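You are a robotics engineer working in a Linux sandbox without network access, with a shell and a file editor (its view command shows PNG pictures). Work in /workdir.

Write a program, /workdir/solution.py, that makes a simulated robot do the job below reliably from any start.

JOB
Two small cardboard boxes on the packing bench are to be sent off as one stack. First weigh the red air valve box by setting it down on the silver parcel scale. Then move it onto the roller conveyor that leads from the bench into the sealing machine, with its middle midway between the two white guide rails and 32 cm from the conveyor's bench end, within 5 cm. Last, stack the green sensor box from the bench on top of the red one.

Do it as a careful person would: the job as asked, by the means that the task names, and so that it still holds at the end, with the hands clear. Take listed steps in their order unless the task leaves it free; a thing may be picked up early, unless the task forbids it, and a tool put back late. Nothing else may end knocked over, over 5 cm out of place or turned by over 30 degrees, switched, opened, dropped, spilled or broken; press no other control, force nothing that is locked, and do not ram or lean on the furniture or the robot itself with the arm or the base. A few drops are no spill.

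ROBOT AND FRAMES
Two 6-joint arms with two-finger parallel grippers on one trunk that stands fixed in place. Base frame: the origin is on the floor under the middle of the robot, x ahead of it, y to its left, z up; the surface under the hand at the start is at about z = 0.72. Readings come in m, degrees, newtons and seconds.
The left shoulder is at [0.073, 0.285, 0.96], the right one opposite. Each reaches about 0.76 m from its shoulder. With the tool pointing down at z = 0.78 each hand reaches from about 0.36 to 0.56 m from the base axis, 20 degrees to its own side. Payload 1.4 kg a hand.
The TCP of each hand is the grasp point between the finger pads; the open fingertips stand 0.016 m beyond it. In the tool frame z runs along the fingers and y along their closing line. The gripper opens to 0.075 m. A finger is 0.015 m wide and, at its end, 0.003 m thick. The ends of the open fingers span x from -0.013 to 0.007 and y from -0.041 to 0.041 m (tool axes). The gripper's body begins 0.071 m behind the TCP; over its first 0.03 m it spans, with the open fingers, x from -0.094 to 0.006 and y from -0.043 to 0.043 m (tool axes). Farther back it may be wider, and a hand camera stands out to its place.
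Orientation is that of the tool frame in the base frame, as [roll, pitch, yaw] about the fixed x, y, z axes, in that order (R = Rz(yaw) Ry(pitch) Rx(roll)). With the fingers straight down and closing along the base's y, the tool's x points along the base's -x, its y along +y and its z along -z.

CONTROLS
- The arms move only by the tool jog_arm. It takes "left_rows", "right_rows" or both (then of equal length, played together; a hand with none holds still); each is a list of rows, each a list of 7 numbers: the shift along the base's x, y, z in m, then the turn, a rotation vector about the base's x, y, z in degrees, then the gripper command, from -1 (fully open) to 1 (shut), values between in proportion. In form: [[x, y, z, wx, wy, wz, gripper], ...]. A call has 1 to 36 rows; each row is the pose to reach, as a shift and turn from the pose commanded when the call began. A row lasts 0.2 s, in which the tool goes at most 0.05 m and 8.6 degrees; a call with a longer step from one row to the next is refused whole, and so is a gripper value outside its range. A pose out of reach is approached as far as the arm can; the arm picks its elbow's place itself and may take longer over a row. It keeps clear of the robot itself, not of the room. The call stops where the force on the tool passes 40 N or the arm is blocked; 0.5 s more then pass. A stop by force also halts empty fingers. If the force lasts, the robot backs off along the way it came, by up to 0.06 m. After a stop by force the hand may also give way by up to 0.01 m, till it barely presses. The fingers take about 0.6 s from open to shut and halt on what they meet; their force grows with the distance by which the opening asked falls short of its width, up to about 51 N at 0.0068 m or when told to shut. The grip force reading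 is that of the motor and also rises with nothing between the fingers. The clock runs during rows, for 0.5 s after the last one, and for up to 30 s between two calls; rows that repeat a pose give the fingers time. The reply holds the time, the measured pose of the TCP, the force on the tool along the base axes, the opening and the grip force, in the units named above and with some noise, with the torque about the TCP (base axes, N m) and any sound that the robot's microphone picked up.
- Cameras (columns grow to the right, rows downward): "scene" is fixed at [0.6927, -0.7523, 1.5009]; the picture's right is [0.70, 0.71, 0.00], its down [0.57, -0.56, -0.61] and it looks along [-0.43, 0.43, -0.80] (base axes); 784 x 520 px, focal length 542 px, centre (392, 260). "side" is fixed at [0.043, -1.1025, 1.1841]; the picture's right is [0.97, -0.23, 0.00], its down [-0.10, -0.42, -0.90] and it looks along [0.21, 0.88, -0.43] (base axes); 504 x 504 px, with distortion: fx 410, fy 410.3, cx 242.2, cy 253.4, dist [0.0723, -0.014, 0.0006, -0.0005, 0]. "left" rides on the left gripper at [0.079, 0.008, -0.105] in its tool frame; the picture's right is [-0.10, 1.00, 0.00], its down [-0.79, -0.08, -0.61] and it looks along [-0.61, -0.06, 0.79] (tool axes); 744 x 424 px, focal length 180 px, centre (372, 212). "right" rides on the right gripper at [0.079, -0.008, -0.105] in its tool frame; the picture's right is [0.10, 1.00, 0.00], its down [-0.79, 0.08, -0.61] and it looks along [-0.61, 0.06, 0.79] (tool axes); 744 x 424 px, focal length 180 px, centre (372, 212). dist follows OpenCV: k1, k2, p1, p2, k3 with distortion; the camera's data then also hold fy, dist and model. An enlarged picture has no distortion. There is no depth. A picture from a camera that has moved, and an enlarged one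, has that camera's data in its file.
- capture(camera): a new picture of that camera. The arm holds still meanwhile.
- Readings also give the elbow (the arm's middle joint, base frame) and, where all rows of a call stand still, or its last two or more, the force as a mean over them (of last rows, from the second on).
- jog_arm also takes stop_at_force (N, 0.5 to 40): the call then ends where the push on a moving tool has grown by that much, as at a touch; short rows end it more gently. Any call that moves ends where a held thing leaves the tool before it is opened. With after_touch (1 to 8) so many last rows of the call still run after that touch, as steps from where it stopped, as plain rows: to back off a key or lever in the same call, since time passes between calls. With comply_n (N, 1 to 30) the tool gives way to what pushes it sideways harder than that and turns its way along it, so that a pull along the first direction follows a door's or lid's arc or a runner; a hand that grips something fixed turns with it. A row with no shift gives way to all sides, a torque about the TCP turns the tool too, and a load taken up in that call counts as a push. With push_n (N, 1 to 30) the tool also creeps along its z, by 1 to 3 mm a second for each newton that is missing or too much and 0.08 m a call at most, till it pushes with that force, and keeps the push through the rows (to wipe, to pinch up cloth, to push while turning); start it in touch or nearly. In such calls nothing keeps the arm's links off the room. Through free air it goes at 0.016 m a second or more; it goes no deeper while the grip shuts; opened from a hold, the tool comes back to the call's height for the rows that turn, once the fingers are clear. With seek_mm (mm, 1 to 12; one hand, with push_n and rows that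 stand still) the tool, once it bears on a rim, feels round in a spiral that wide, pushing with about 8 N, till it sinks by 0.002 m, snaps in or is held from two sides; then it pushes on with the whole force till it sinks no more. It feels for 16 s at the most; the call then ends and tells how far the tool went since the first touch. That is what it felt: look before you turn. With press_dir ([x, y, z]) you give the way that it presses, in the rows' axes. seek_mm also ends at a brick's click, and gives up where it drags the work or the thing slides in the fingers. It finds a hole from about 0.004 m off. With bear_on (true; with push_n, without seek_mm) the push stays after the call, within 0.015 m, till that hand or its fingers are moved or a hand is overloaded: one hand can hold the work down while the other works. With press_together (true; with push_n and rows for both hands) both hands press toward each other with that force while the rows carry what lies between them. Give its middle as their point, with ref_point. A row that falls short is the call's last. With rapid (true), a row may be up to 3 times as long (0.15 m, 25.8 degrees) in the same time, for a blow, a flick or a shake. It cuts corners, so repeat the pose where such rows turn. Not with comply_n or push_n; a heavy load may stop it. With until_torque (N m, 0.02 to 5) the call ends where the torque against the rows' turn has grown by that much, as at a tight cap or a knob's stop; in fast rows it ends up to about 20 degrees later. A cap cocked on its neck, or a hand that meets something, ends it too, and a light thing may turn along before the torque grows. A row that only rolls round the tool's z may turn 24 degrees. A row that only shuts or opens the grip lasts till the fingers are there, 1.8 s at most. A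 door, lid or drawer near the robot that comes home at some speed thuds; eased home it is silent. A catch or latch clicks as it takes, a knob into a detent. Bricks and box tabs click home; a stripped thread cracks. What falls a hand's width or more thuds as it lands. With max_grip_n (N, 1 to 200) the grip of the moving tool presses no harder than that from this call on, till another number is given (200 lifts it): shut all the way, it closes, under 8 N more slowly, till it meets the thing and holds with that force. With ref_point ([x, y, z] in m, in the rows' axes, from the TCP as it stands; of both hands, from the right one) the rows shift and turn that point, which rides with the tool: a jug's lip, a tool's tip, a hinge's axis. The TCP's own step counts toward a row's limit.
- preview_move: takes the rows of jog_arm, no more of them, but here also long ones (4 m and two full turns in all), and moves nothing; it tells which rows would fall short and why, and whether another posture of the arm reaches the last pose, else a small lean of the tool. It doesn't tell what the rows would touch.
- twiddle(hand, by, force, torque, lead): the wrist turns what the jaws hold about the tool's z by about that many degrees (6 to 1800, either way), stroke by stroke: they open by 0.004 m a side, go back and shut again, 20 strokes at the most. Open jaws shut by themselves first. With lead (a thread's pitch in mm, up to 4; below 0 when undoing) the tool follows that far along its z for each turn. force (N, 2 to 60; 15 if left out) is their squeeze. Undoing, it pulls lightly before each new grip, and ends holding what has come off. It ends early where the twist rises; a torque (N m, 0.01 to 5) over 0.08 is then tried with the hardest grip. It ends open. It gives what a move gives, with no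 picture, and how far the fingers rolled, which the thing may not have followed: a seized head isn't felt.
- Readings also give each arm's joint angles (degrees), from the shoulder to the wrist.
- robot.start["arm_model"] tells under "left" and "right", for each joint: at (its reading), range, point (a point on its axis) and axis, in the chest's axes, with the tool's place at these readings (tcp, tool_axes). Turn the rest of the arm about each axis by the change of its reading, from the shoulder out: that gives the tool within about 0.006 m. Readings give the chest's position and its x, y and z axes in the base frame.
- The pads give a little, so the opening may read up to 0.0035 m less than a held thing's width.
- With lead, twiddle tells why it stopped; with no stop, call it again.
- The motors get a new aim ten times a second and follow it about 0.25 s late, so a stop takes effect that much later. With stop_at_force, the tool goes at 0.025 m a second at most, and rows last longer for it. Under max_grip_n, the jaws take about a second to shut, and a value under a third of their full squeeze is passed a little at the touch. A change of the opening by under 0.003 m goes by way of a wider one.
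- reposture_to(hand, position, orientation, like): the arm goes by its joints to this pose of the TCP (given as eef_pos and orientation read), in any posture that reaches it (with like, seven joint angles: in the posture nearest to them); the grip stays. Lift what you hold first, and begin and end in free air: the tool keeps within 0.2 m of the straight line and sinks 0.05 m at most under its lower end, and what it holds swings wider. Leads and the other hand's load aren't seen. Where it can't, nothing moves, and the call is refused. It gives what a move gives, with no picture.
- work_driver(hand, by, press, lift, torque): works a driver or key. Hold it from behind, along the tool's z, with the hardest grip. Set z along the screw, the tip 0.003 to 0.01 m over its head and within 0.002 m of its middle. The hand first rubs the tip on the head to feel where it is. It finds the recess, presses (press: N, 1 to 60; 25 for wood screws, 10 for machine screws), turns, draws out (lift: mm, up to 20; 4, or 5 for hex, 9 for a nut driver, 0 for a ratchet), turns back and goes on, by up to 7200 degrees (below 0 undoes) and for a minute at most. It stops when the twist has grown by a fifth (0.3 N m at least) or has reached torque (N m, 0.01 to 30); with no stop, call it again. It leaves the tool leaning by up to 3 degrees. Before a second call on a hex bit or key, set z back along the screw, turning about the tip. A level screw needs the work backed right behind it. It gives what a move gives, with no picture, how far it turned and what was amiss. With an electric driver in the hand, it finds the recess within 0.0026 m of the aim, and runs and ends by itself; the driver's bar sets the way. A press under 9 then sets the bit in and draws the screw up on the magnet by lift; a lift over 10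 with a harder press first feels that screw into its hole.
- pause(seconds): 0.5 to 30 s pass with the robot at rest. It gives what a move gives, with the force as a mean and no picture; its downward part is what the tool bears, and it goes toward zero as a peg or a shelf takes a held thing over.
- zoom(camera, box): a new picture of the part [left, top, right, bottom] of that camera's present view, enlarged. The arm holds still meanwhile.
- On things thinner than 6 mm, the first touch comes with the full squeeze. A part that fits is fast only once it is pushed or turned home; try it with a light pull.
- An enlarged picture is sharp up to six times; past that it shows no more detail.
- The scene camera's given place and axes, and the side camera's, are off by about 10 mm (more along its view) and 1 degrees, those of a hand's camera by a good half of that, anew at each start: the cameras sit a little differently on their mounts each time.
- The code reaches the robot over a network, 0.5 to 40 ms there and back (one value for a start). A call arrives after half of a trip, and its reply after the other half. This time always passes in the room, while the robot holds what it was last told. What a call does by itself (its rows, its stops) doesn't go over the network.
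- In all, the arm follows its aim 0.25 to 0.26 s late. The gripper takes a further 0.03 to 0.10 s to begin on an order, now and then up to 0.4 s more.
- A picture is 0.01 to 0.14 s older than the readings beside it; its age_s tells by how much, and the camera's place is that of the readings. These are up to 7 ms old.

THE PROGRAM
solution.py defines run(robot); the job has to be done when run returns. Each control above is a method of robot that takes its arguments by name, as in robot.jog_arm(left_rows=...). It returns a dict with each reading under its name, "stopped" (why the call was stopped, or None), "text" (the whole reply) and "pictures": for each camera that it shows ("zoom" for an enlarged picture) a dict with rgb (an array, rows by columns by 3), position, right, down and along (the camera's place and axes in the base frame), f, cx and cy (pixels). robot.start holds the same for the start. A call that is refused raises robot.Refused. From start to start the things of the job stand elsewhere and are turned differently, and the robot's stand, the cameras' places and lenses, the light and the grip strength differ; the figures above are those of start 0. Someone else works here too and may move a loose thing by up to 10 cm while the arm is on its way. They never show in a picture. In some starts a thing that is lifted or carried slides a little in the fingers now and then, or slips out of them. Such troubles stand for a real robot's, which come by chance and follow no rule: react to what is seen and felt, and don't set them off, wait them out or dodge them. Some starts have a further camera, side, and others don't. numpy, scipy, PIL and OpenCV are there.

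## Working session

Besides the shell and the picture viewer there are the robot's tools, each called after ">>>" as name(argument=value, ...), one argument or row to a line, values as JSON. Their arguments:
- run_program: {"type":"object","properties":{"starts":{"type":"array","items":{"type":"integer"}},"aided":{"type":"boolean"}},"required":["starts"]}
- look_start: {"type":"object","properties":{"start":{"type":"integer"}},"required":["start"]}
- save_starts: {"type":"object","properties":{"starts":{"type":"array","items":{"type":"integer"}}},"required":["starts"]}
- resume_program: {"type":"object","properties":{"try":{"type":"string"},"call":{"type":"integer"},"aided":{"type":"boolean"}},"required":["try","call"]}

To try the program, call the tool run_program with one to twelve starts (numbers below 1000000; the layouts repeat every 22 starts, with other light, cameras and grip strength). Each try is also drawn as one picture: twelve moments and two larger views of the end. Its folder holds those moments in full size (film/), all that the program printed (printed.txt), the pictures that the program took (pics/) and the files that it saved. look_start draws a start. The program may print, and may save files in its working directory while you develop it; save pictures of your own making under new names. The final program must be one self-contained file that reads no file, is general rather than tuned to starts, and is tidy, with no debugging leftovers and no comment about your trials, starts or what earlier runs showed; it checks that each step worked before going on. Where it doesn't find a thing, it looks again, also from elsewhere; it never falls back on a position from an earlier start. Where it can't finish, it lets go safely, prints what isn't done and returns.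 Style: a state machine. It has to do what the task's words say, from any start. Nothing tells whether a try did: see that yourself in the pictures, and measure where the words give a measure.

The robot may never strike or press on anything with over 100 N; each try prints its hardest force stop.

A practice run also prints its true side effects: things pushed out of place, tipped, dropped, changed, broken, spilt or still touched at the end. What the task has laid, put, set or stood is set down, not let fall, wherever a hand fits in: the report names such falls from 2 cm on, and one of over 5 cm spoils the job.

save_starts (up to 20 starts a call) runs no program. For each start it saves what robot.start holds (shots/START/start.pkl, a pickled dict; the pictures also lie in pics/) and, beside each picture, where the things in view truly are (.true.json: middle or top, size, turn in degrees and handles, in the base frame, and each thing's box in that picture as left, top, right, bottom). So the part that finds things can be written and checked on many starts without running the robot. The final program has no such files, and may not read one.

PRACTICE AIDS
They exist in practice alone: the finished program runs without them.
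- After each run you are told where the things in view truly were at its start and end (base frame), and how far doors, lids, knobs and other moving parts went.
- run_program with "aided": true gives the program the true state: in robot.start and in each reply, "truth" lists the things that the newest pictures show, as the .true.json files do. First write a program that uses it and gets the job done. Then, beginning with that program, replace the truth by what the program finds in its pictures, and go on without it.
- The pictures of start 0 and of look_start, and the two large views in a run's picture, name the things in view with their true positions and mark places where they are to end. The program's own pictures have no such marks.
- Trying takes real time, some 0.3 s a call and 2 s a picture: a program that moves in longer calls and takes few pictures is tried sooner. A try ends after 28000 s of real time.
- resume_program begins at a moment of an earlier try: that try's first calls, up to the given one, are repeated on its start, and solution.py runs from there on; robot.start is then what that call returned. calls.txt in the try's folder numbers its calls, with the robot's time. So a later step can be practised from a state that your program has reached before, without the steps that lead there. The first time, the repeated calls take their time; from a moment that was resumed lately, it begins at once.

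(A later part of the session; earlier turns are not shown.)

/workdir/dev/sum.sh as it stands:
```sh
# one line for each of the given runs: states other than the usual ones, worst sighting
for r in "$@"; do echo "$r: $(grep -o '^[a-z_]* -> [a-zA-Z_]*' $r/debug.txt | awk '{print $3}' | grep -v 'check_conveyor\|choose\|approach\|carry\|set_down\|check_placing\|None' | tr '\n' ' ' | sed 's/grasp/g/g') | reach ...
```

View /workdir/runs/021_start1012/film.png

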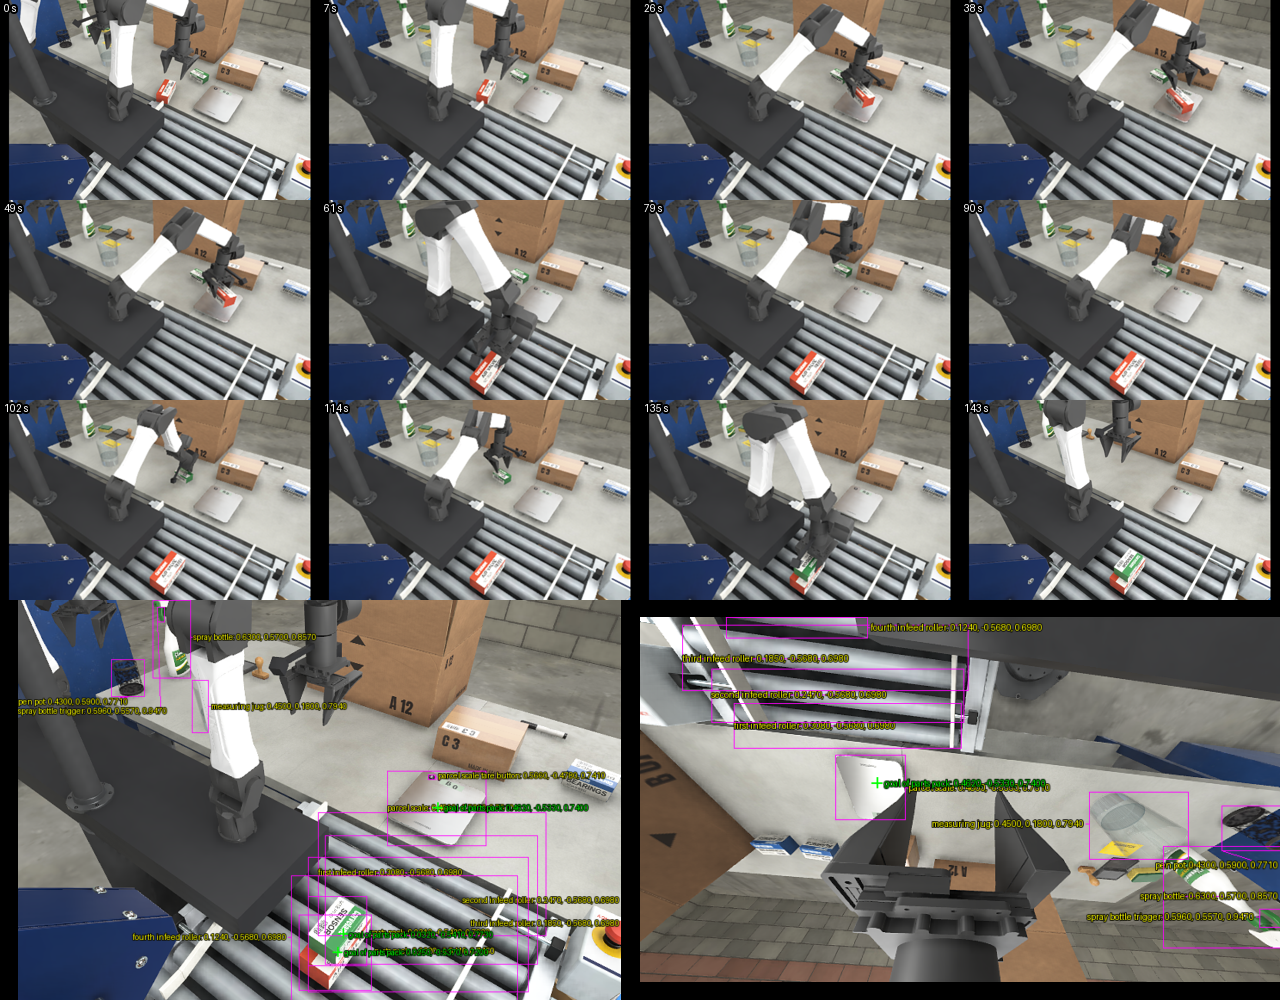

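```bash
cd /workdir; sh dev/sum.sh runs/021_*; cat src/b_view.py src/c_box.py
```

```text
runs/021_start1000: g g g finish  | reach: 0 | confirm: 0.81 0.53 0.98 
runs/021_start1008: g g g finish  | reach: 0 | confirm: 0.98 0.38 0.99 
runs/021_start1011: g g g g finish  | reach: 0 | confirm: 0.7 0.54 0.98 
runs/021_start1012: g g g draw_nearer g finish  | reach: 0 | confirm: 0.95 0.37 0.97 
runs/021_start1013: g g g finish  | reach: 0 | confirm: 0.99 0.61 0.95 
runs/021_start1018: g g g finish  | reach: 0 | confirm: 0.94 0.38 0.35 0.98 0.98 
# ------------------------------------------------------------------------------------ pictures

class View:
    """A picture without distortion or colour cast, and the pinhole camera that took it."""

    def __init__(self, picture, like=None):
        rgb = np.asarray(picture["rgb"], np.float32)
        self.f, self.centre = picture["f"], np.array([picture["cx"], picture["cy"]]) - 0.5
        if picture.get("dist") is not None:
            ideal = np.array([[self.f, 0, self.centre[0]], [0, self.f, self.centre[1]], [0, 0, 1]])
            real = ideal.copy()
            real[1, 1] = picture.get("fy", self.f)
            rgb = cv2.undistort(rgb, real, np.asarray(picture["dist"], float), None, ideal)
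        few = rgb[::4, ::4].reshape(-1, 3)
        neutral = few[(np.ptp(few, axis=1) < 0.25 * few.max(axis=1)) & (few.max(axis=1) < 245)]
        self.cast = like.cast if like else neutral.mean(axis=0) if len(neutral) > 100 else np.ones(3)
        self.rgb = rgb * (self.cast.mean() / self.cast).astype(np.float32)
        self.grey = self.rgb.mean(axis=2)
        self.size = np.array(rgb.shape[1::-1])
        self.hidden = np.zeros(self.grey.shape, bool)
        self.doubt = 0.003, 0.7     # how far heights and tilts may seem off in this view
        axes = np.array([picture["right"], picture["down"], picture["along"]], float).T
        self.camera = Pose(picture["position"], Rotation.from_matrix(axes).as_matrix())

    def depth(self, points):
        return (np.asarray(points) - self.camera.p) @ self.camera.R[:, 2]

    def project(self, points):
        local = (np.asarray(points) - self.camera.p) @ self.camera.R
        return self.centre + self.f * local[..., :2] / np.maximum(local[..., 2:], 1e-3)

    def rays(self, pixels):
        flat = (np.asarray(pixels, float) - self.centre) / self.f
        return np.concatenate([flat, np.ones_like(flat[..., :1])], axis=-1) @ self.camera.R.T

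    def on_plane(self, pixel, z):
        """Where the ray of a pixel comes down to height z, or None."""
        ray = self.rays(pixel)
        if ray[2] > -0.05 or z >= self.camera.p[2]:
            return None
        return self.camera.p + ray * (z - self.camera.p[2]) / ray[2]

    def shows(self, points, margin=0):
        pixels = self.project(points)
        inside = np.all((pixels >= margin) & (pixels <= self.size - 1 - margin), axis=-1)
        return inside & (self.depth(points) > 0.02)

    @staticmethod
    def sample(image, pixels):
        """Values of an image at a two-dimensional array of pixels."""
        pixels = np.clip(pixels, -1e4, 1e4).astype(np.float32)
        return cv2.remap(image, pixels, None, cv2.INTER_LINEAR, borderMode=cv2.BORDER_REPLICATE)

    def plan(self, frame, radius, cell):
        """The picture laid onto a square in a frame's xy plane, and the cells that are seen."""
        ticks = np.arange(-round(radius / cell), round(radius / cell) + 1) * cell
        x, y = np.meshgrid(ticks, ticks)
        points = frame.apply(np.stack([x, y, 0 * x], axis=-1))
        pixels = self.project(points)
        seen = self.shows(points, 2) & (self.sample(self.hidden.astype(np.float32), pixels) < 0.5)
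        blur = np.clip(0.4 * cell * self.f / np.linalg.norm(frame.p - self.camera.p), 0.3, 5)
        return self.sample(cv2.GaussianBlur(self.rgb, (0, 0), blur), pixels), seen

    def sees(self, points, margin):
        """Which points lie in the picture and are not hidden."""
        u, v = np.clip(np.rint(self.project(points)), 0, self.size - 1).astype(int).T
        return self.shows(points, margin) & ~self.hidden[v, u]

    def hide(self, points):
        """Marks the pixels behind a convex body as hidden."""
        pixels = np.clip(self.project(points), -5e3, 5e3).astype(np.int32)
        mask = cv2.fillConvexPoly(np.zeros(self.grey.shape, np.uint8), cv2.convexHull(pixels), 1)
        self.hidden = self.hidden | (cv2.dilate(mask, np.ones((7, 7), np.uint8)) > 0)


def find_edges(image, pixels, outward, reach, kind="drop", width=2):
    """Along each outward direction, the offset and strength of the best drop, step or valley."""
    offsets = np.arange(-(reach + width), reach + width + 0.25, 0.5)
    along = outward[:, ::-1] * [1, -1]
    line = pixels[:, None] + offsets[None, :, None] * outward[:, None]
    profile = sum(View.sample(image, line + side * along[:, None]) for side in (-1, 0, 1)) / 3
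    taps = np.arange(-2 * width, 2 * width + 1) / 2
    bell = np.exp(-2 * (taps / width) ** 2)
    kernel = bell.mean() - bell if kind == "valley" else -taps * bell
    drop = ndimage.correlate1d(profile, 2 * kernel / np.abs(kernel).sum(), axis=1, mode="nearest")
    drop = np.abs(drop) if kind == "step" else drop
    liking = np.where(np.abs(offsets) <= reach, 1 - 0.4 * (offsets / reach) ** 2, 0)
    best = np.clip(np.argmax(drop * liking, axis=1), 1, len(offsets) - 2)
    before, peak, after = (drop[np.arange(len(best)), best + k] for k in (-1, 0, 1))
    fine = np.clip((after - before) / np.maximum(2 * (2 * peak - before - after), 1e-6), -1, 1)
    return offsets[best] + fine / 2, peak


NO_EDGES = np.zeros((0, 3)), np.zeros((0, 2)), np.zeros(0), np.zeros(0)


def fit_edges(view, pose, measure, reaches, prior):
    """Move a pose until its model's edges lie on the picture's.

    measure(pose, reach) yields model points, outward directions in the picture, the offsets at
    which the edges were seen and weights.  prior(pose) gives residuals in standard deviations.
    Returns the pose and the share of the edge points that agree with it.
    """
    def nudged(pose, step):
        return Pose(pose.p + step[:3] / 1000, turn(step[3:]) @ pose.R)

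    agreement = 0.0
    for reach in reaches:
        points, outward, offsets, weights = map(np.concatenate, zip(*measure(pose, reach), NO_EDGES))
        if np.count_nonzero(weights) < 10:
            return pose, 0.0
        seen = np.sum(view.project(pose.apply(points)) * outward, axis=1) + offsets

        def errors(pose):
            edge = np.sum(view.project(pose.apply(points)) * outward, axis=1) - seen
            return np.concatenate([edge, prior(pose)])

        for spread in (reach / 2, reach / 4, max(reach / 8, 0.5)):
            error = errors(pose)
            slope = np.array([errors(nudged(pose, d)) - error for d in np.eye(6) * 0.05]).T / 0.05
            weight = np.ones(len(error))
            weight[:len(seen)] = weights / (1 + (error[:len(seen)] / spread) ** 2) / (2 * spread) ** 2
            normal = slope.T @ (slope * weight[:, None]) + 1e-4 * np.eye(6)
            pose = nudged(pose, -np.linalg.solve(normal, slope.T @ (weight * error)))
        agreement = np.mean((np.abs(errors(pose)[:len(seen)]) < 1.5) & (weights > 0.1))
    return pose, float(agreement)


def outline_points(view, pose, corners, spacing):
    """Points along the outline of a convex model polygon, and their outward directions."""
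    pixels = view.project(pose.apply(corners))
    points, outward = [], []
    for i in range(len(corners)):
        side = pixels[i] - pixels[i - 1]
        length = np.linalg.norm(side)
        if length < 1.5:
            continue
        normal = np.array([side[1], -side[0]]) / length
        normal *= np.sign(normal @ (pixels[i] - pixels.mean(axis=0))) or 1
        count = int(np.clip(length / spacing, 1, 40))
        for share in (np.arange(count) + 1) / (count + 1):
            points.append(corners[i - 1] + share * (corners[i] - corners[i - 1]))
            outward.append(normal)
    return np.array(points).reshape(-1, 3), np.array(outward).reshape(-1, 2)


def edges_across(view, pose, points, normals, reach, kind, image=None, width=2):
    """Measures the edges at model points, given the normals that lie in the model's surface."""
    keep = view.sees(pose.apply(points), 4)
    points, normals = points[keep], normals[keep]
    if not keep.any():
        return NO_EDGES
    pixels = view.project(pose.apply(points))
    along = view.project(pose.apply(points + 0.002 * np.cross(normals, Z))) - pixels
    outward = along[:, ::-1] * [1, -1] / np.linalg.norm(along, axis=1, keepdims=True)
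    beyond = view.project(pose.apply(points + 0.002 * normals)) - pixels
    outward *= np.sign(np.sum(outward * beyond, axis=1, keepdims=True))
    image = view.grey if image is None else image
    offsets, strength = find_edges(image, pixels, outward, reach, kind, width)
    return points, outward, offsets, np.clip((strength - 2) / 10, 0, 1)


def line_points(start, end, normal, count):
    return np.linspace(start, end, count), np.tile(np.asarray(normal, float), (count, 1))


def resting_prior(guess, height_doubt, tilt_doubt):
    """Holds a pose to the height and the tilt of a guess, and leaves the rest free."""
    up = guess.R[2]
    return lambda pose: np.append(np.degrees((pose.R @ up)[:2]) / tilt_doubt,
                                  (pose.p[2] - guess.p[2]) / height_doubt)


@dataclass
class Sighting:
    pose: Pose
    quality: float      # 0 to 1: how well the model matches the picture


NOT_SEEN = Sighting(None, 0.0)


def best_of(sightings):
    return max(sightings, key=lambda sighting: sighting.quality, default=NOT_SEEN)


# --------------------------------------------------------------------------------------- boxes

WHITE, COLOUR = 1, 2
UPRIGHT, ON_END = np.eye(3), turn(Y * 90)
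FALLEN = [turn(X * 90), turn(X * -90), turn(X * 180), ON_END, ON_END.T]


class Box:
    """A white box with coloured ends and a coloured band along its top and each side."""

    def __init__(self, name, size, channel, top_band):
        self.name, self.size, self.channel = name, np.array(size), channel
        a, b, c = self.half = self.size / 2
        self.corners = np.array(list(itertools.product((-a, a), (-b, b), (-c, c))))
        band, side = top_band * b, 0.3 * c
        self.patches = [
            (COLOUR, Z, rectangle([0, b - band, c], a * X, band * Y)),
            (WHITE, Z, rectangle([0, -band, c], a * X, (b - band) * Y)),
            (WHITE, -Z, rectangle([0, 0, -c], a * X, b * Y))]
        for s in (-1, 1):
            self.patches += [
                (COLOUR, s * X, rectangle([s * a, 0, 0], b * Y, c * Z)),
                (COLOUR, s * Y, rectangle([0, s * b, c - side], a * X, side * Z)),
                (WHITE, s * Y, rectangle([0, s * b, -side], a * X, (c - side) * Z))]

    def height(self, R):
        return float(np.abs(R[2]) @ self.size)

    def resting(self, pose):
        """The box's frame with z up and x along the longer level side, and its half sizes there."""
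        up = np.argmax(np.abs(pose.R[2]))
        x, z = pose.R[:, 1 if up == 0 else 0], pose.R[:, up] * np.sign(pose.R[2, up])
        frame = Pose(pose.p, np.array([x, np.cross(z, x), z]).T)
        return frame, np.abs(frame.R.T @ pose.R) @ self.half

    def chroma(self, view):
        """How strongly each pixel has the box's colour, and how much it takes to be sure of that."""
        r, g, b = cv2.split(cv2.GaussianBlur(view.rgb, (0, 0), 0.6))
        if self.channel == "red":
            return np.maximum(r - g - np.abs(g - b), 0), np.minimum(0.17 * (r + g) + 4, 45)
        return np.maximum(np.minimum(g - r, 1.6 * (g - b)), 0), np.minimum(0.11 * (r + g) + 4, 19)

    def facing(self, view, pose):
        eye = pose.inverse().apply(view.camera.p)
        return [patch for patch in self.patches if patch[1] @ (eye - patch[2][0]) > 0]

    def draw(self, view, pose, shape, corner=(0, 0), scale=1.0):
        """The labels WHITE and COLOUR in a window of the picture."""
        labels = np.zeros(shape, np.uint8)
        for label, _, corners in sorted(self.facing(view, pose), key=lambda patch: patch[0]):
            pixels = (view.project(pose.apply(corners)) - corner + 0.5) * scale - 0.5
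            cv2.fillConvexPoly(labels, (np.clip(pixels, -2e4, 2e4) * 16).astype(np.int32), label,
                               shift=4)
        return labels


class BoxFinder:
    """Finds the pose of one box in one view."""

    def __init__(self, box, view):
        self.box, self.view = box, view
        self.hidden = view.hidden
        self.chroma, sure = box.chroma(view)
        self.mask, self.tinted = (      # white lettering pales a band or cuts holes in it
            ndimage.binary_fill_holes(ndimage.binary_closing(self.chroma > least, np.ones((3, 3))))
            & ~self.hidden for least in (sure, 0.3 * sure))

    def overlap(self, pose):
        pixels = self.view.project(pose.apply(self.box.corners))
        pad = 0.15 * np.ptp(pixels, axis=0).max()
        low = np.clip(pixels.min(axis=0) - pad, 0, self.view.size).astype(int)
        high = np.clip(pixels.max(axis=0) + pad, 0, self.view.size).astype(int)
        if min(high - low) < 4:
            return 0.0
        step = max(1, int(max(high - low) / 120))
        window = np.s_[low[1]:high[1]:step, low[0]:high[0]:step]
        seen = self.mask[window]
        drawn = self.box.draw(self.view, pose, seen.shape, low - (step - 1) / 2, 1 / step) == COLOUR
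        drawn &= ~self.hidden[window]
        common = np.count_nonzero(drawn & self.tinted[window])
        return min(common, 3 * np.count_nonzero(drawn & seen)) / max(np.count_nonzero(drawn | seen), 1)

    def measure(self, pose, reach):
        view = self.view
        labels = self.box.draw(view, pose, self.mask.shape)
        for label, _, corners in self.box.facing(view, pose):
            points, outward = outline_points(view, pose, corners, 4)
            keep = view.shows(pose.apply(points), 4)
            points, outward = points[keep], outward[keep]
            pixels = view.project(pose.apply(points))
            u, v = np.rint(pixels + 2 * outward).astype(int).T
            keep = (labels[v, u] < label) & ~self.hidden[v, u]
            if not keep.any():
                continue
            points, outward, pixels = points[keep], outward[keep], pixels[keep]
            if label == COLOUR:
                offsets, drop = find_edges(self.chroma, pixels, outward, reach)
                weights = np.clip((drop - 3) / 12, 0, 1)
            else:
                offsets, drop = find_edges(view.grey, pixels, outward, min(reach, 4), "step")
                weights = np.clip((drop - 2) / 12, 0, 1) * (0.5 if reach <= 4 else 0.11)
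            yield points, outward, offsets, weights

    def refine(self, pose, prior=None):
        prior = prior or resting_prior(pose, *self.view.doubt)
        extent = np.ptp(self.view.project(pose.apply(self.box.corners)), axis=0).max()
        reaches = [max(share * extent, 3) for share in (0.12, 0.08, 0.05, 0.03, 0.02)] + [3]
        pose, agreement = fit_edges(self.view, pose, self.measure, reaches, prior)
        return Sighting(pose, self.overlap(pose) * agreement)

    def propped(self, sighting):
        """The sighting with its tilt set free, if that fits better: the box may lean on something."""
        free = sighting
        for _ in range(2 if 0.2 < sighting.quality < 0.93 else 0):
            free = self.refine(free.pose, resting_prior(free.pose, 0.02, 12))
        return free if free.quality > sighting.quality + 0.04 else sighting

    def blobs(self, z, near, within):
        """Pixel centres of the groups of coloured spots that may belong to the box."""
        count, _, stats, centres = cv2.connectedComponentsWithStats(self.mask.astype(np.uint8))
        spots = []
        for i in range(1, count):
            place = self.view.on_plane(centres[i], z)
            if place is not None and flat_distance(place, near) < within:
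                area = stats[i, cv2.CC_STAT_AREA] * (self.view.depth(place) / self.view.f) ** 2
                if 1e-4 < area < 0.08:
                    spots.append((stats[i, cv2.CC_STAT_AREA], centres[i], place))
        groups = []
        for area, centre, place in sorted(spots, key=lambda spot: -spot[0]):
            for group in groups:
                if flat_distance(place, group[0][2]) < 0.7 * self.box.size[0]:
                    group.append((area, centre, place))
                    break
            else:
                groups.append([(area, centre, place)])
        return [np.average([s[1] for s in g], 0, [s[0] for s in g]) for g in groups[:5]]

    def guesses(self, pixel, floor, rest):
        """The best poses, by overlap, of a box that rests on a floor and shows at a pixel."""
        view, z = self.view, floor + self.box.height(rest) / 2
        first = view.on_plane(pixel, z)
        scale = min(1.0, 36 * view.depth(first) / (view.f * self.box.size[0]))
        corner = pixel - 56 / scale
        shrink = np.array([[scale, 0, 0], [0, scale, 0]])
        shrink[:, 2] = (0.5 - corner) * scale - 0.5
        seen, visible = (cv2.warpAffine(cv2.blur(image.astype(np.float32), (int(1 / scale),) * 2),
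                                        shrink, (112, 112)) for image in (self.mask, ~self.hidden))
        ranked = []
        for yaw in range(0, 360, 10):
            pose, score = Pose(first, turn(Z * yaw) @ rest), 0.0
            for slack in (20, 8):
                drawn = self.box.draw(view, pose, seen.shape, corner, scale) == COLOUR
                drawn = drawn[slack:-slack, slack:-slack].astype(np.float32)
                common = cv2.matchTemplate(seen, drawn, cv2.TM_CCORR)
                either = cv2.matchTemplate(visible, drawn, cv2.TM_CCORR) + seen.sum() - common
                _, score, _, shift = cv2.minMaxLoc(common / np.maximum(either, 1))
                place = view.on_plane(view.project(pose.p) + (np.array(shift) - slack) / scale, z)
                pose = pose if place is None else Pose(place, pose.R)
            ranked.append((score, pose))
        peaks = [r for i, r in enumerate(ranked)
                 if r[0] >= max(ranked[i - 1][0], ranked[(i + 1) % len(ranked)][0], 0.15)]
        return [pose for _, pose in sorted(peaks, key=lambda r: -r[0])[:4]]

    def search(self, floor, near, within, rests=(UPRIGHT,)):
        """The best sighting of the box at rest near a place."""
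        return best_of(self.refine(guess)
                       for pixel in self.blobs(floor + self.box.half[2], near, within) for rest in rests
                       if self.view.on_plane(pixel, floor + self.box.height(rest) / 2) is not None
                       for guess in self.guesses(pixel, floor, rest))

    def in_hand(self, tool, expected):
        """The best sighting of the box between the pads, where it may have slid or swung."""
        def between_pads(pose):
            held = tool.inverse() @ pose
            return np.array([held.p[1] / 0.002, *np.degrees(held.R @ across)[[0, 2]] / 1.5,
                             *(pose.p - expected.p) / 0.02])

        across = np.rint(expected.R.T @ tool.R[:, 1])
        sighting = self.refine(expected, between_pads)
        if sighting.quality > 0.7:
            return sighting
        slid = [expected.turned(turn(tool.R[:, 1] * angle), tool.p).shifted(tool.R @ [x, 0, z])
                for angle in range(-45, 46, 15) for x in np.arange(-0.03, 0.031, 0.01)
                for z in np.arange(-0.01, 0.031, 0.01)]
        likely = sorted(slid, key=self.overlap)[-6:]
        return best_of([sighting] + [self.refine(pose, between_pads) for pose in likely])


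RED = Box("red box", (0.13, 0.06, 0.05), "red", 0.41)
GREEN = Box("green box", (0.09, 0.055, 0.04), "green", 0.43)
```

>>> run_program(
  starts=[1036,1037,1038,1039,1041,1042,1043,1045,1046,1047,1048,1049],
)

```text
start 1036: the program ran to its end; ended at 143 s after 111 calls; force stops 0; side effects: none; picture: runs/022_start1036/film.png
truly, at the start (base frame, m): parts pack middle [0.564, -0.245, 0.747], turned 109.0 degrees; parcel scale pan top [0.549, -0.5, 0.74], turned 90.0 degrees; infeed conveyor top [0.075, -0.536, 0.72], turned 90.0 degrees; parts pack middle [0.726, -0.233, 0.742], turned 56.0 degrees; second infeed roller middle [0.297, -0.568, 0.698], turned to 0.0 degrees (shut 0.0, open 360.0); third infeed roller middle [0.235, -0.568, 0.698], turned to 0.0 degrees (shut 0.0, open 360.0); first infeed roller middle [0.358, -0.568, 0.698], turned to 0.0 degrees (shut 0.0, open 360.0); fourth infeed roller middle [0.174, -0.568, 0.698], turned to 0.0 degrees (shut 0.0, open 360.0); measuring jug middle [0.5, 0.18, 0.794], turned 70.0 degrees; fifth infeed roller middle [0.112, -0.568, 0.698], turned to 0.0 degrees (shut 0.0, open 360.0); parcel scale middle [0.567, -0.5, 0.731], turned 90.0 degrees; sixth infeed roller middle [0.051, -0.568, 0.698], turned to 0.0 degrees (shut 0.0, open 360.0); seventh infeed roller middle [-0.011, -0.568, 0.698], turned to 0.0 degrees (shut 0.0, open 360.0); parcel scale tare button middle [0.653, -0.445, 0.741], slid to -0.0 (shut 0.0, open 0.002)
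truly, at the end (base frame, m): parts pack middle [0.082, -0.535, 0.745], turned 178.0 degrees; parcel scale pan top [0.549, -0.5, 0.74], turned 90.0 degrees; infeed conveyor top [0.075, -0.536, 0.72], turned 90.0 degrees; parts pack middle [0.079, -0.532, 0.79], turned -3.0 degrees; pen pot middle [0.48, 0.59, 0.771], turned 90.0 degrees; measuring jug middle [0.5, 0.18, 0.794], turned 70.0 degrees; second infeed roller middle [0.297, -0.568, 0.698], turned to 0.0 degrees (shut 0.0, open 360.0); third infeed roller middle [0.235, -0.568, 0.698], turned to 0.0 degrees (shut 0.0, open 360.0); first infeed roller middle [0.358, -0.568, 0.698], turned to 0.0 degrees (shut 0.0, open 360.0); fourth infeed roller middle [0.174, -0.568, 0.698], turned to 0.0 degrees (shut 0.0, open 360.0); spray bottle trigger middle [0.645, 0.558, 0.947], turned to -0.0 degrees (shut 0.0, open 20.0); fifth infeed roller middle [0.112, -0.568, 0.698], turned to -0.1 degrees (shut 0.0, open 360.0); parcel scale middle [0.567, -0.5, 0.731], turned 90.0 degrees
truly, parts that move: second infeed roller turns from 0 (shut) to 360 (open) degrees: 0 at the start, 0 to 0 on the way, 0 at the end; third infeed roller turns from 0 (shut) to 360 (open) degrees: 0 at the start, 0 to 0 on the way, 0 at the end; first infeed roller turns from 0 (shut) to 360 (open) degrees: 0 at the start, 0 to 0 on the way, 0 at the end; fourth infeed roller turns from 0 (shut) to 360 (open) degrees: 0 at the start, 0 to 0 on the way, 0 at the end; fifth infeed roller turns from 0 (shut) to 360 (open) degrees: 0 at the start, -0.1 to 0 on the way, -0.1 at the end; sixth infeed roller turns from 0 (shut) to 360 (open) degrees: 0 at the start, 0 to 0 on the way, -0 at the end; seventh infeed roller turns from 0 (shut)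 to 360 (open) degrees: 0 at the start, 0 to 0 on the way, 0 at the end; parcel scale tare button slides from 0 (shut) to 2 (open) mm: -0 at the start, -0 to -0 on the way, -0 at the end
The red box is weighed.
Done: the red box is weighed and lies on the conveyor, with the green box on top.

start 1037: the program ran to its end; ended at 163 s after 130 calls; force stops 0; side effects: none; picture: runs/022_start1037/film.png
truly, at the start (base frame, m): parts pack middle [0.444, 0.148, 0.747], turned -39.0 degrees; parcel scale pan top [0.599, 0.054, 0.74], turned 135.0 degrees; infeed conveyor top [0.362, -0.326, 0.72], turned 135.0 degrees; parts pack middle [0.535, 0.346, 0.742], turned -147.0 degrees; measuring jug middle [0.192, 0.521, 0.794], turned 148.0 degrees; parcel scale tare button middle [0.634, 0.167, 0.741], slid to -0.0 (shut 0.0, open 0.002); plain side flap of box a-twelve middle [0.626, 0.52, 1.025], turned to -5.0 degrees (shut 90.0, open -10.0); third infeed roller middle [0.497, -0.235, 0.698], turned to 0.0 degrees (shut 0.0, open 360.0); fourth infeed roller middle [0.454, -0.279, 0.698], turned to 0.0 degrees (shut 0.0, open 360.0); parcel scale middle [0.612, 0.067, 0.731], turned 135.0 degrees; second infeed roller middle [0.541, -0.192, 0.698], turned to 0.0 degrees (shut 0.0, open 360.0); fifth infeed roller middle [0.41, -0.322, 0.698], turned to 0.0 degrees (shut 0.0, open 360.0)
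truly, at the end (base frame, m): parts pack middle [0.363, -0.318, 0.745], turned 42.0 degrees; parcel scale pan top [0.599, 0.054, 0.74], turned 135.0 degrees; infeed conveyor top [0.362, -0.326, 0.72], turned 135.0 degrees; parts pack middle [0.364, -0.32, 0.79], turned -138.0 degrees; measuring jug middle [0.192, 0.521, 0.794], turned 148.0 degrees; sixth infeed roller middle [0.367, -0.366, 0.698], turned to -0.0 degrees (shut 0.0, open 360.0); seventh infeed roller middle [0.323, -0.409, 0.698], turned to 0.0 degrees (shut 0.0, open 360.0); fifth infeed roller middle [0.41, -0.322, 0.698], turned to -0.0 degrees (shut 0.0, open 360.0); eighth infeed roller middle [0.28, -0.453, 0.698], turned to 0.0 degrees (shut 0.0, open 360.0); fourth infeed roller middle [0.454, -0.279, 0.698], turned to 0.0 degrees (shut 0.0, open 360.0); ninth infeed roller middle [0.236, -0.496, 0.698], turned to 0.0 degrees (shut 0.0, open 360.0); third infeed roller middle [0.497, -0.235, 0.698], turned to 0.0 degrees (shut 0.0, open 360.0); plain side flap of box a-twelve middle [0.626, 0.52, 1.025], turned to -5.0 degrees (shut 90.0, open -10.0); tenth infeed roller middle [0.193, -0.54, 0.698], turned to 0.0 degrees (shut 0.0, open 360.0); second infeed roller middle [0.541, -0.192, 0.698], turned to 0.0 degrees (shut 0.0, open 360.0); eleventh infeed roller middle [0.15, -0.583, 0.698], turned to 0.0 degrees (shut 0.0, open 360.0)
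truly, parts that move: parcel scale tare button slides from 0 (shut) to 2 (open) mm: -0 at the start, -0 to -0 on the way, -0 at the end; plain side flap of box a-twelve turns from 90 (shut) to -10 (open) degrees: -5 at the start, -5 to -5 on the way, -5 at the end; third infeed roller turns from 0 (shut) to 360 (open) degrees: 0 at the start, 0 to 0 on the way, 0 at the end; fourth infeed roller turns from 0 (shut) to 360 (open) degrees: 0 at the start, 0 to 0 on the way, 0 at the end; second infeed roller turns from 0 (shut) to 360 (open) degrees: 0 at the start, 0 to 0 on the way, 0 at the end; fifth infeed roller turns from 0 (shut) to 360 (open) degrees: 0 at the start, 0 to 0 on the way, -0 at the end; sixth infeed roller turns from 0 (shut) to 360 (open) degrees: 0 at the start, 0 to 0 on the way, -0 at the end; seventh infeed roller turns from 0 (shut) to 360 (open) degrees: 0 at the start, 0 to 0 on the way, 0 at the end
The red box is weighed.
grasp: stopped in row 1 (left hand): the held thing left the tool; the commanded pose is now the measured one
The green box has left the hand.
Done: the red box is weighed and lies on the conveyor, with the green box on top.

start 1038: the program ran to its end; ended at 112 s after 84 calls; force stops 0; side effects: none; picture: runs/022_start1038/film.png
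truly, at the start (base frame, m): parts pack middle [0.417, -0.289, 0.747], turned 93.0 degrees; parcel scale pan top [0.423, -0.5, 0.74], turned 90.0 degrees; infeed conveyor top [0.025, -0.536, 0.72], turned 90.0 degrees; parts pack middle [0.548, -0.278, 0.742], turned 168.0 degrees; measuring jug middle [0.45, 0.18, 0.794], turned 70.0 degrees; parcel scale middle [0.441, -0.5, 0.731], turned 90.0 degrees; parcel scale tare button middle [0.527, -0.445, 0.741], slid to -0.0 (shut 0.0, open 0.002); second infeed roller middle [0.247, -0.568, 0.698], turned to 0.0 degrees (shut 0.0, open 360.0); first infeed roller middle [0.308, -0.568, 0.698], turned to 0.0 degrees (shut 0.0, open 360.0); third infeed roller middle [0.185, -0.568, 0.698], turned to 0.0 degrees (shut 0.0, open 360.0); fourth infeed roller middle [0.124, -0.568, 0.698], turned to 0.0 degrees (shut 0.0, open 360.0); fifth infeed roller middle [0.062, -0.568, 0.698], turned to 0.0 degrees (shut 0.0, open 360.0)
truly, at the end (base frame, m): parts pack middle [0.035, -0.54, 0.745], turned -1.0 degrees; parcel scale pan top [0.423, -0.5, 0.74], turned 90.0 degrees; infeed conveyor top [0.025, -0.536, 0.72], turned 90.0 degrees; parts pack middle [0.035, -0.542, 0.79], turned 179.0 degrees; pen pot middle [0.43, 0.59, 0.771], turned 90.0 degrees; measuring jug middle [0.45, 0.18, 0.794], turned 70.0 degrees; parcel scale middle [0.441, -0.5, 0.731], turned 90.0 degrees; parcel scale tare button middle [0.527, -0.445, 0.741], slid to -0.0 (shut 0.0, open 0.002); first infeed roller middle [0.308, -0.568, 0.698], turned to 0.0 degrees (shut 0.0, open 360.0); second infeed roller middle [0.247, -0.568, 0.698], turned to 0.0 degrees (shut 0.0, open 360.0); third infeed roller middle [0.185, -0.568, 0.698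], turned to 0.0 degrees (shut 0.0, open 360.0); fourth infeed roller middle [0.124, -0.568, 0.698], turned to 0.0 degrees (shut 0.0, open 360.0); spray bottle middle [0.63, 0.57, 0.857], turned 20.0 degrees
truly, parts that move: parcel scale tare button slides from 0 (shut) to 2 (open) mm: -0 at the start, -0 to -0 on the way, -0 at the end; second infeed roller turns from 0 (shut) to 360 (open) degrees: 0 at the start, 0 to 0 on the way, 0 at the end; first infeed roller turns from 0 (shut) to 360 (open) degrees: 0 at the start, 0 to 0 on the way, 0 at the end; third infeed roller turns from 0 (shut) to 360 (open) degrees: 0 at the start, 0 to 0 on the way, 0 at the end; fourth infeed roller turns from 0 (shut) to 360 (open) degrees: 0 at the start, 0 to 0 on the way, 0 at the end; fifth infeed roller turns from 0 (shut) to 360 (open) degrees: 0 at the start, 0 to 0 on the way, -0 at the end; sixth infeed roller turns from 0 (shut) to 360 (open) degrees: 0 at the start, 0 to 0 on the way, -0 at the end; seventh infeed roller turns from 0 (shut) to 360 (open) degrees: 0 at the start, 0 to 0 on the way, 0 at the end
The red box is weighed.
Done: the red box is weighed and lies on the conveyor, with the green box on top.

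start 1039: the program ran to its end; ended at 117 s after 88 calls; force stops 0; side effects: none; picture: runs/022_start1039/film.png
truly, at the start (base frame, m): parts pack middle [0.383, 0.222, 0.747], turned -16.0 degrees; parcel scale pan top [0.569, 0.312, 0.74], turned 180.0 degrees; infeed conveyor top [0.537, -0.125, 0.72], turned -180.0 degrees; parts pack middle [0.314, 0.389, 0.742], turned -97.0 degrees; parcel scale tare button middle [0.514, 0.416, 0.741], slid to -0.0 (shut 0.0, open 0.002); parcel scale middle [0.569, 0.33, 0.731], turned 180.0 degrees; sealed parcel middle [0.53, 0.6, 0.772], turned -177.0 degrees; plain side flap of box a-twelve middle [0.125, 0.66, 1.025], turned to -5.0 degrees (shut 90.0, open -10.0); first infeed roller middle [0.568, 0.158, 0.698], turned to 0.0 degrees (shut 0.0, open 360.0); fourth infeed roller middle [0.568, -0.026, 0.698], turned to 0.0 degrees (shut 0.0, open 360.0); third infeed roller middle [0.568, 0.035, 0.698], turned to 0.0 degrees (shut 0.0, open 360.0); fifth infeed roller middle [0.568, -0.088, 0.698], turned to 0.0 degrees (shut 0.0, open 360.0); second infeed roller middle [0.568, 0.097, 0.698], turned to 0.0 degrees (shut 0.0, open 360.0); sixth infeed roller middle [0.568, -0.149, 0.698], turned to 0.0 degrees (shut 0.0, open 360.0); seventh infeed roller middle [0.568, -0.211, 0.698], turned to 0.0 degrees (shut 0.0, open 360.0)
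truly, at the end (base frame, m): parts pack middle [0.534, -0.121, 0.745], turned 117.0 degrees; parcel scale pan top [0.569, 0.312, 0.74], turned 180.0 degrees; infeed conveyor top [0.537, -0.125, 0.72], turned -180.0 degrees; parts pack middle [0.533, -0.127, 0.79], turned 118.0 degrees; plain side flap of box a-twelve middle [0.125, 0.66, 1.025], turned to -5.0 degrees (shut 90.0, open -10.0); flap kicker middle [0.527, -0.512, 1.141], turned to -0.0 degrees (shut 0.0, open 92.0); parcel scale tare button middle [0.514, 0.416, 0.741], slid to -0.0 (shut 0.0, open 0.002); sealed parcel middle [0.53, 0.6, 0.772], turned -177.0 degrees; near end flap of the unmarked box middle [0.536, -0.607, 0.949], turned to 86.7 degrees (shut 90.0, open -10.0); eighth infeed roller middle [0.568, -0.272, 0.698], turned to 0.0 degrees (shut 0.0, open 360.0); ninth infeed roller middle [0.568, -0.334, 0.698], turned to 0.0 degrees (shut 0.0, open 360.0); parcel scale middle [0.569, 0.33, 0.731], turned 180.0 degrees; seventh infeed roller middle [0.568, -0.211, 0.698], turned to 0.0 degrees (shut 0.0, open 360.0); far end flap of box a-twelve middle [0.362, 0.823, 1.023], turned to -3.0 degrees (shut 90.0, open -10.0); tenth infeed roller middle [0.568, -0.395, 0.698], turned to 0.0 degrees (shut 0.0, open 360.0); sixth infeed roller middle [0.568, -0.149, 0.698], turned to 0.0 degrees (shut 0.0, open 360.0)
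truly, parts that move: parcel scale tare button slides from 0 (shut) to 2 (open) mm: -0 at the start, -0 to -0 on the way, -0 at the end; plain side flap of box a-twelve turns from 90 (shut) to -10 (open) degrees: -5 at the start, -5 to -5 on the way, -5 at the end; first infeed roller turns from 0 (shut) to 360 (open) degrees: 0 at the start, 0 to 0 on the way, 0 at the end; fourth infeed roller turns from 0 (shut) to 360 (open) degrees: 0 at the start, 0 to 0 on the way, 0 at the end; third infeed roller turns from 0 (shut) to 360 (open) degrees: 0 at the start, 0 to 0 on the way, 0 at the end; fifth infeed roller turns from 0 (shut) to 360 (open) degrees: 0 at the start, 0 to 0 on the way, -0 at the end; second infeed roller turns from 0 (shut) to 360 (open) degrees: 0 at the start, 0 to 0 on the way, 0 at the end; sixth infeed roller turns from 0 (shut) to 360 (open) degrees: 0 at the start, 0 to 0 on the way, 0 at the end
The red box is weighed.
Done: the red box is weighed and lies on the conveyor, with the green box on top.

start 1041: the program ran to its end; ended at 107 s after 80 calls; force stops 0; side effects: none; picture: runs/022_start1041/film.png
truly, at the start (base frame, m): parts pack middle [0.483, -0.136, 0.747], turned -9.0 degrees; parcel scale pan top [0.462, -0.451, 0.74], turned 90.0 degrees; infeed conveyor top [0.025, -0.536, 0.72], turned 90.0 degrees; parts pack middle [0.437, -0.256, 0.742], turned 17.0 degrees; measuring jug middle [0.45, 0.18, 0.794], turned 70.0 degrees; parcel scale middle [0.48, -0.451, 0.731], turned 90.0 degrees; parcel scale tare button middle [0.566, -0.396, 0.741], slid to -0.0 (shut 0.0, open 0.002); second infeed roller middle [0.247, -0.568, 0.698], turned to 0.0 degrees (shut 0.0, open 360.0);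 first infeed roller middle [0.308, -0.568, 0.698], turned to 0.0 degrees (shut 0.0, open 360.0); third infeed roller middle [0.185, -0.568, 0.698], turned to 0.0 degrees (shut 0.0, open 360.0)
truly, at the end (base frame, m): parts pack middle [0.035, -0.533, 0.745], turned 1.0 degrees; parcel scale pan top [0.462, -0.451, 0.74], turned 90.0 degrees; infeed conveyor top [0.025, -0.536, 0.72], turned 90.0 degrees; parts pack middle [0.035, -0.538, 0.79], turned 1.0 degrees; pen pot middle [0.43, 0.59, 0.771], turned 90.0 degrees; parcel scale middle [0.48, -0.451, 0.731], turned 90.0 degrees; measuring jug middle [0.45, 0.18, 0.794], turned 70.0 degrees; spray bottle trigger middle [0.595, 0.558, 0.947], turned to -0.0 degrees (shut 0.0, open 20.0); parcel scale tare button middle [0.566, -0.396, 0.741], slid to -0.0 (shut 0.0, open 0.002); second infeed roller middle [0.247, -0.568, 0.698], turned to 0.0 degrees (shut 0.0, open 360.0); first infeed roller middle [0.308, -0.568, 0.698], turned to 0.0 degrees (shut 0.0, open 360.0); third infeed roller middle [0.185, -0.568, 0.698], turned to 0.0 degrees (shut 0.0, open 360.0); fourth infeed roller middle [0.124, -0.568, 0.698], turned to 0.0 degrees (shut 0.0, open 360.0); spray bottle middle [0.63, 0.57, 0.857], turned 20.0 degrees
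truly, parts that move: parcel scale tare button slides from 0 (shut) to 2 (open) mm: -0 at the start, -0 to -0 on the way, -0 at the end; second infeed roller turns from 0 (shut) to 360 (open) degrees: 0 at the start, 0 to 0 on the way, 0 at the end; first infeed roller turns from 0 (shut) to 360 (open) degrees: 0 at the start, 0 to 0 on the way, 0 at the end; third infeed roller turns from 0 (shut) to 360 (open) degrees: 0 at the start, 0 to 0 on the way, 0 at the end; spray bottle trigger turns from 0 (shut) to 20 (open) degrees: -0 at the start, -0 to -0 on the way, -0 at the end; fourth infeed roller turns from 0 (shut) to 360 (open) degrees: 0 at the start, 0 to 0 on the way, 0 at the end; fifth infeed roller turns from 0 (shut) to 360 (open) degrees: 0 at the start, 0 to 0 on the way, 0 at the end; sixth infeed roller turns from 0 (shut) to 360 (open) degrees: 0 at the start, 0 to 0 on the way, 0 at the end
The red box is weighed.
Done: the red box is weighed and lies on the conveyor, with the green box on top.

start 1042: the program ran to its end; ended at 128 s after 91 calls; force stops 0; side effects: none; picture: runs/022_start1042/film.png
truly, at the start (base frame, m): parts pack middle [0.442, -0.379, 0.747], turned 24.0 degrees; parcel scale pan top [0.512, -0.538, 0.74], turned 90.0 degrees; infeed conveyor top [0.075, -0.536, 0.72], turned 90.0 degrees; parts pack middle [0.597, -0.248, 0.742], turned 16.0 degrees; second infeed roller middle [0.297, -0.568, 0.698], turned to 0.0 degrees (shut 0.0, open 360.0); first infeed roller middle [0.358, -0.568, 0.698], turned to 0.0 degrees (shut 0.0, open 360.0); third infeed roller middle [0.235, -0.568, 0.698], turned to 0.0 degrees (shut 0.0, open 360.0); fourth infeed roller middle [0.174, -0.568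, 0.698], turned to 0.0 degrees (shut 0.0, open 360.0); measuring jug middle [0.5, 0.18, 0.794], turned 70.0 degrees; parcel scale middle [0.53, -0.538, 0.731], turned 90.0 degrees; fifth infeed roller middle [0.112, -0.568, 0.698], turned to 0.0 degrees (shut 0.0, open 360.0); parcel scale tare button middle [0.616, -0.483, 0.741], slid to -0.0 (shut 0.0, open 0.002); sixth infeed roller middle [0.051, -0.568, 0.698], turned to 0.0 degrees (shut 0.0, open 360.0); seventh infeed roller middle [-0.011, -0.568, 0.698], turned to 0.0 degrees (shut 0.0, open 360.0)
truly, at the end (base frame, m): parts pack middle [0.105, -0.538, 0.745], turned -179.0 degrees; parcel scale pan top [0.512, -0.538, 0.74], turned 90.0 degrees; infeed conveyor top [0.075, -0.536, 0.72], turned 90.0 degrees; parts pack middle [0.103, -0.537, 0.79], turned 1.0 degrees; pen pot middle [0.48, 0.59, 0.771], turned 90.0 degrees; measuring jug middle [0.5, 0.18, 0.794], turned 70.0 degrees; second infeed roller middle [0.297, -0.568, 0.698], turned to 0.0 degrees (shut 0.0, open 360.0); third infeed roller middle [0.235, -0.568, 0.698], turned to 0.0 degrees (shut 0.0, open 360.0); first infeed roller middle [0.358, -0.568, 0.698], turned to 0.0 degrees (shut 0.0, open 360.0); fourth infeed roller middle [0.174, -0.568, 0.698], turned to -0.0 degrees (shut 0.0, open 360.0); spray bottle trigger middle [0.645, 0.558, 0.947], turned to -0.0 degrees (shut 0.0, open 20.0); fifth infeed roller middle [0.112, -0.568, 0.698], turned to -0.0 degrees (shut 0.0, open 360.0); parcel scale middle [0.53, -0.538, 0.731], turned 90.0 degrees
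truly, parts that move: second infeed roller turns from 0 (shut) to 360 (open) degrees: 0 at the start, 0 to 0 on the way, 0 at the end; first infeed roller turns from 0 (shut) to 360 (open) degrees: 0 at the start, 0 to 0 on the way, 0 at the end; third infeed roller turns from 0 (shut) to 360 (open) degrees: 0 at the start, 0 to 0 on the way, 0 at the end; fourth infeed roller turns from 0 (shut) to 360 (open) degrees: 0 at the start, 0 to 0 on the way, -0 at the end; fifth infeed roller turns from 0 (shut) to 360 (open) degrees: 0 at the start, 0 to 0 on the way, -0 at the end; parcel scale tare button slides from 0 (shut) to 2 (open) mm: -0 at the start, -0 to -0 on the way, -0 at the end; sixth infeed roller turns from 0 (shut) to 360 (open) degrees: 0 at the start, 0 to 0 on the way, -0 at the end; seventh infeed roller turns from 0 (shut) to 360 (open) degrees: 0 at the start, 0 to 0 on the way, 0 at the end
The red box is weighed.
Done: the red box is weighed and lies on the conveyor, with the green box on top.

start 1043: the program ran to its end; ended at 154 s after 116 calls; force stops 1, the hardest at 41 N; side effects: none; picture: runs/022_start1043/film.png
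truly, at the start (base frame, m): parts pack middle [0.517, -0.263, 0.747], turned 75.0 degrees; parcel scale pan top [0.562, -0.444, 0.74], turned 90.0 degrees; infeed conveyor top [0.125, -0.537, 0.72], turned 90.0 degrees; parts pack middle [0.683, -0.16, 0.742], turned -100.0 degrees; third infeed roller middle [0.285, -0.568, 0.698], turned to 0.0 degrees (shut 0.0, open 360.0); second infeed roller middle [0.347, -0.568, 0.698], turned to 0.0 degrees (shut 0.0, open 360.0); measuring jug middle [0.55, 0.18, 0.794], turned 70.0 degrees; fourth infeed roller middle [0.224, -0.568, 0.698], turned to 0.0 degrees (shut 0.0, open 360.0); first infeed roller middle [0.408, -0.568, 0.698], turned to 0.0 degrees (shut 0.0, open 360.0); fifth infeed roller middle [0.162, -0.568, 0.698], turned to 0.0 degrees (shut 0.0, open 360.0); parcel scale middle [0.58, -0.444, 0.731], turned 90.0 degrees; sixth infeed roller middle [0.101, -0.568, 0.698], turned to 0.0 degrees (shut 0.0, open 360.0); parcel scale tare button middle [0.666, -0.389, 0.741], slid to -0.0 (shut 0.0, open 0.002); seventh infeed roller middle [0.039, -0.568, 0.698], turned to 0.0 degrees (shut 0.0, open 360.0)
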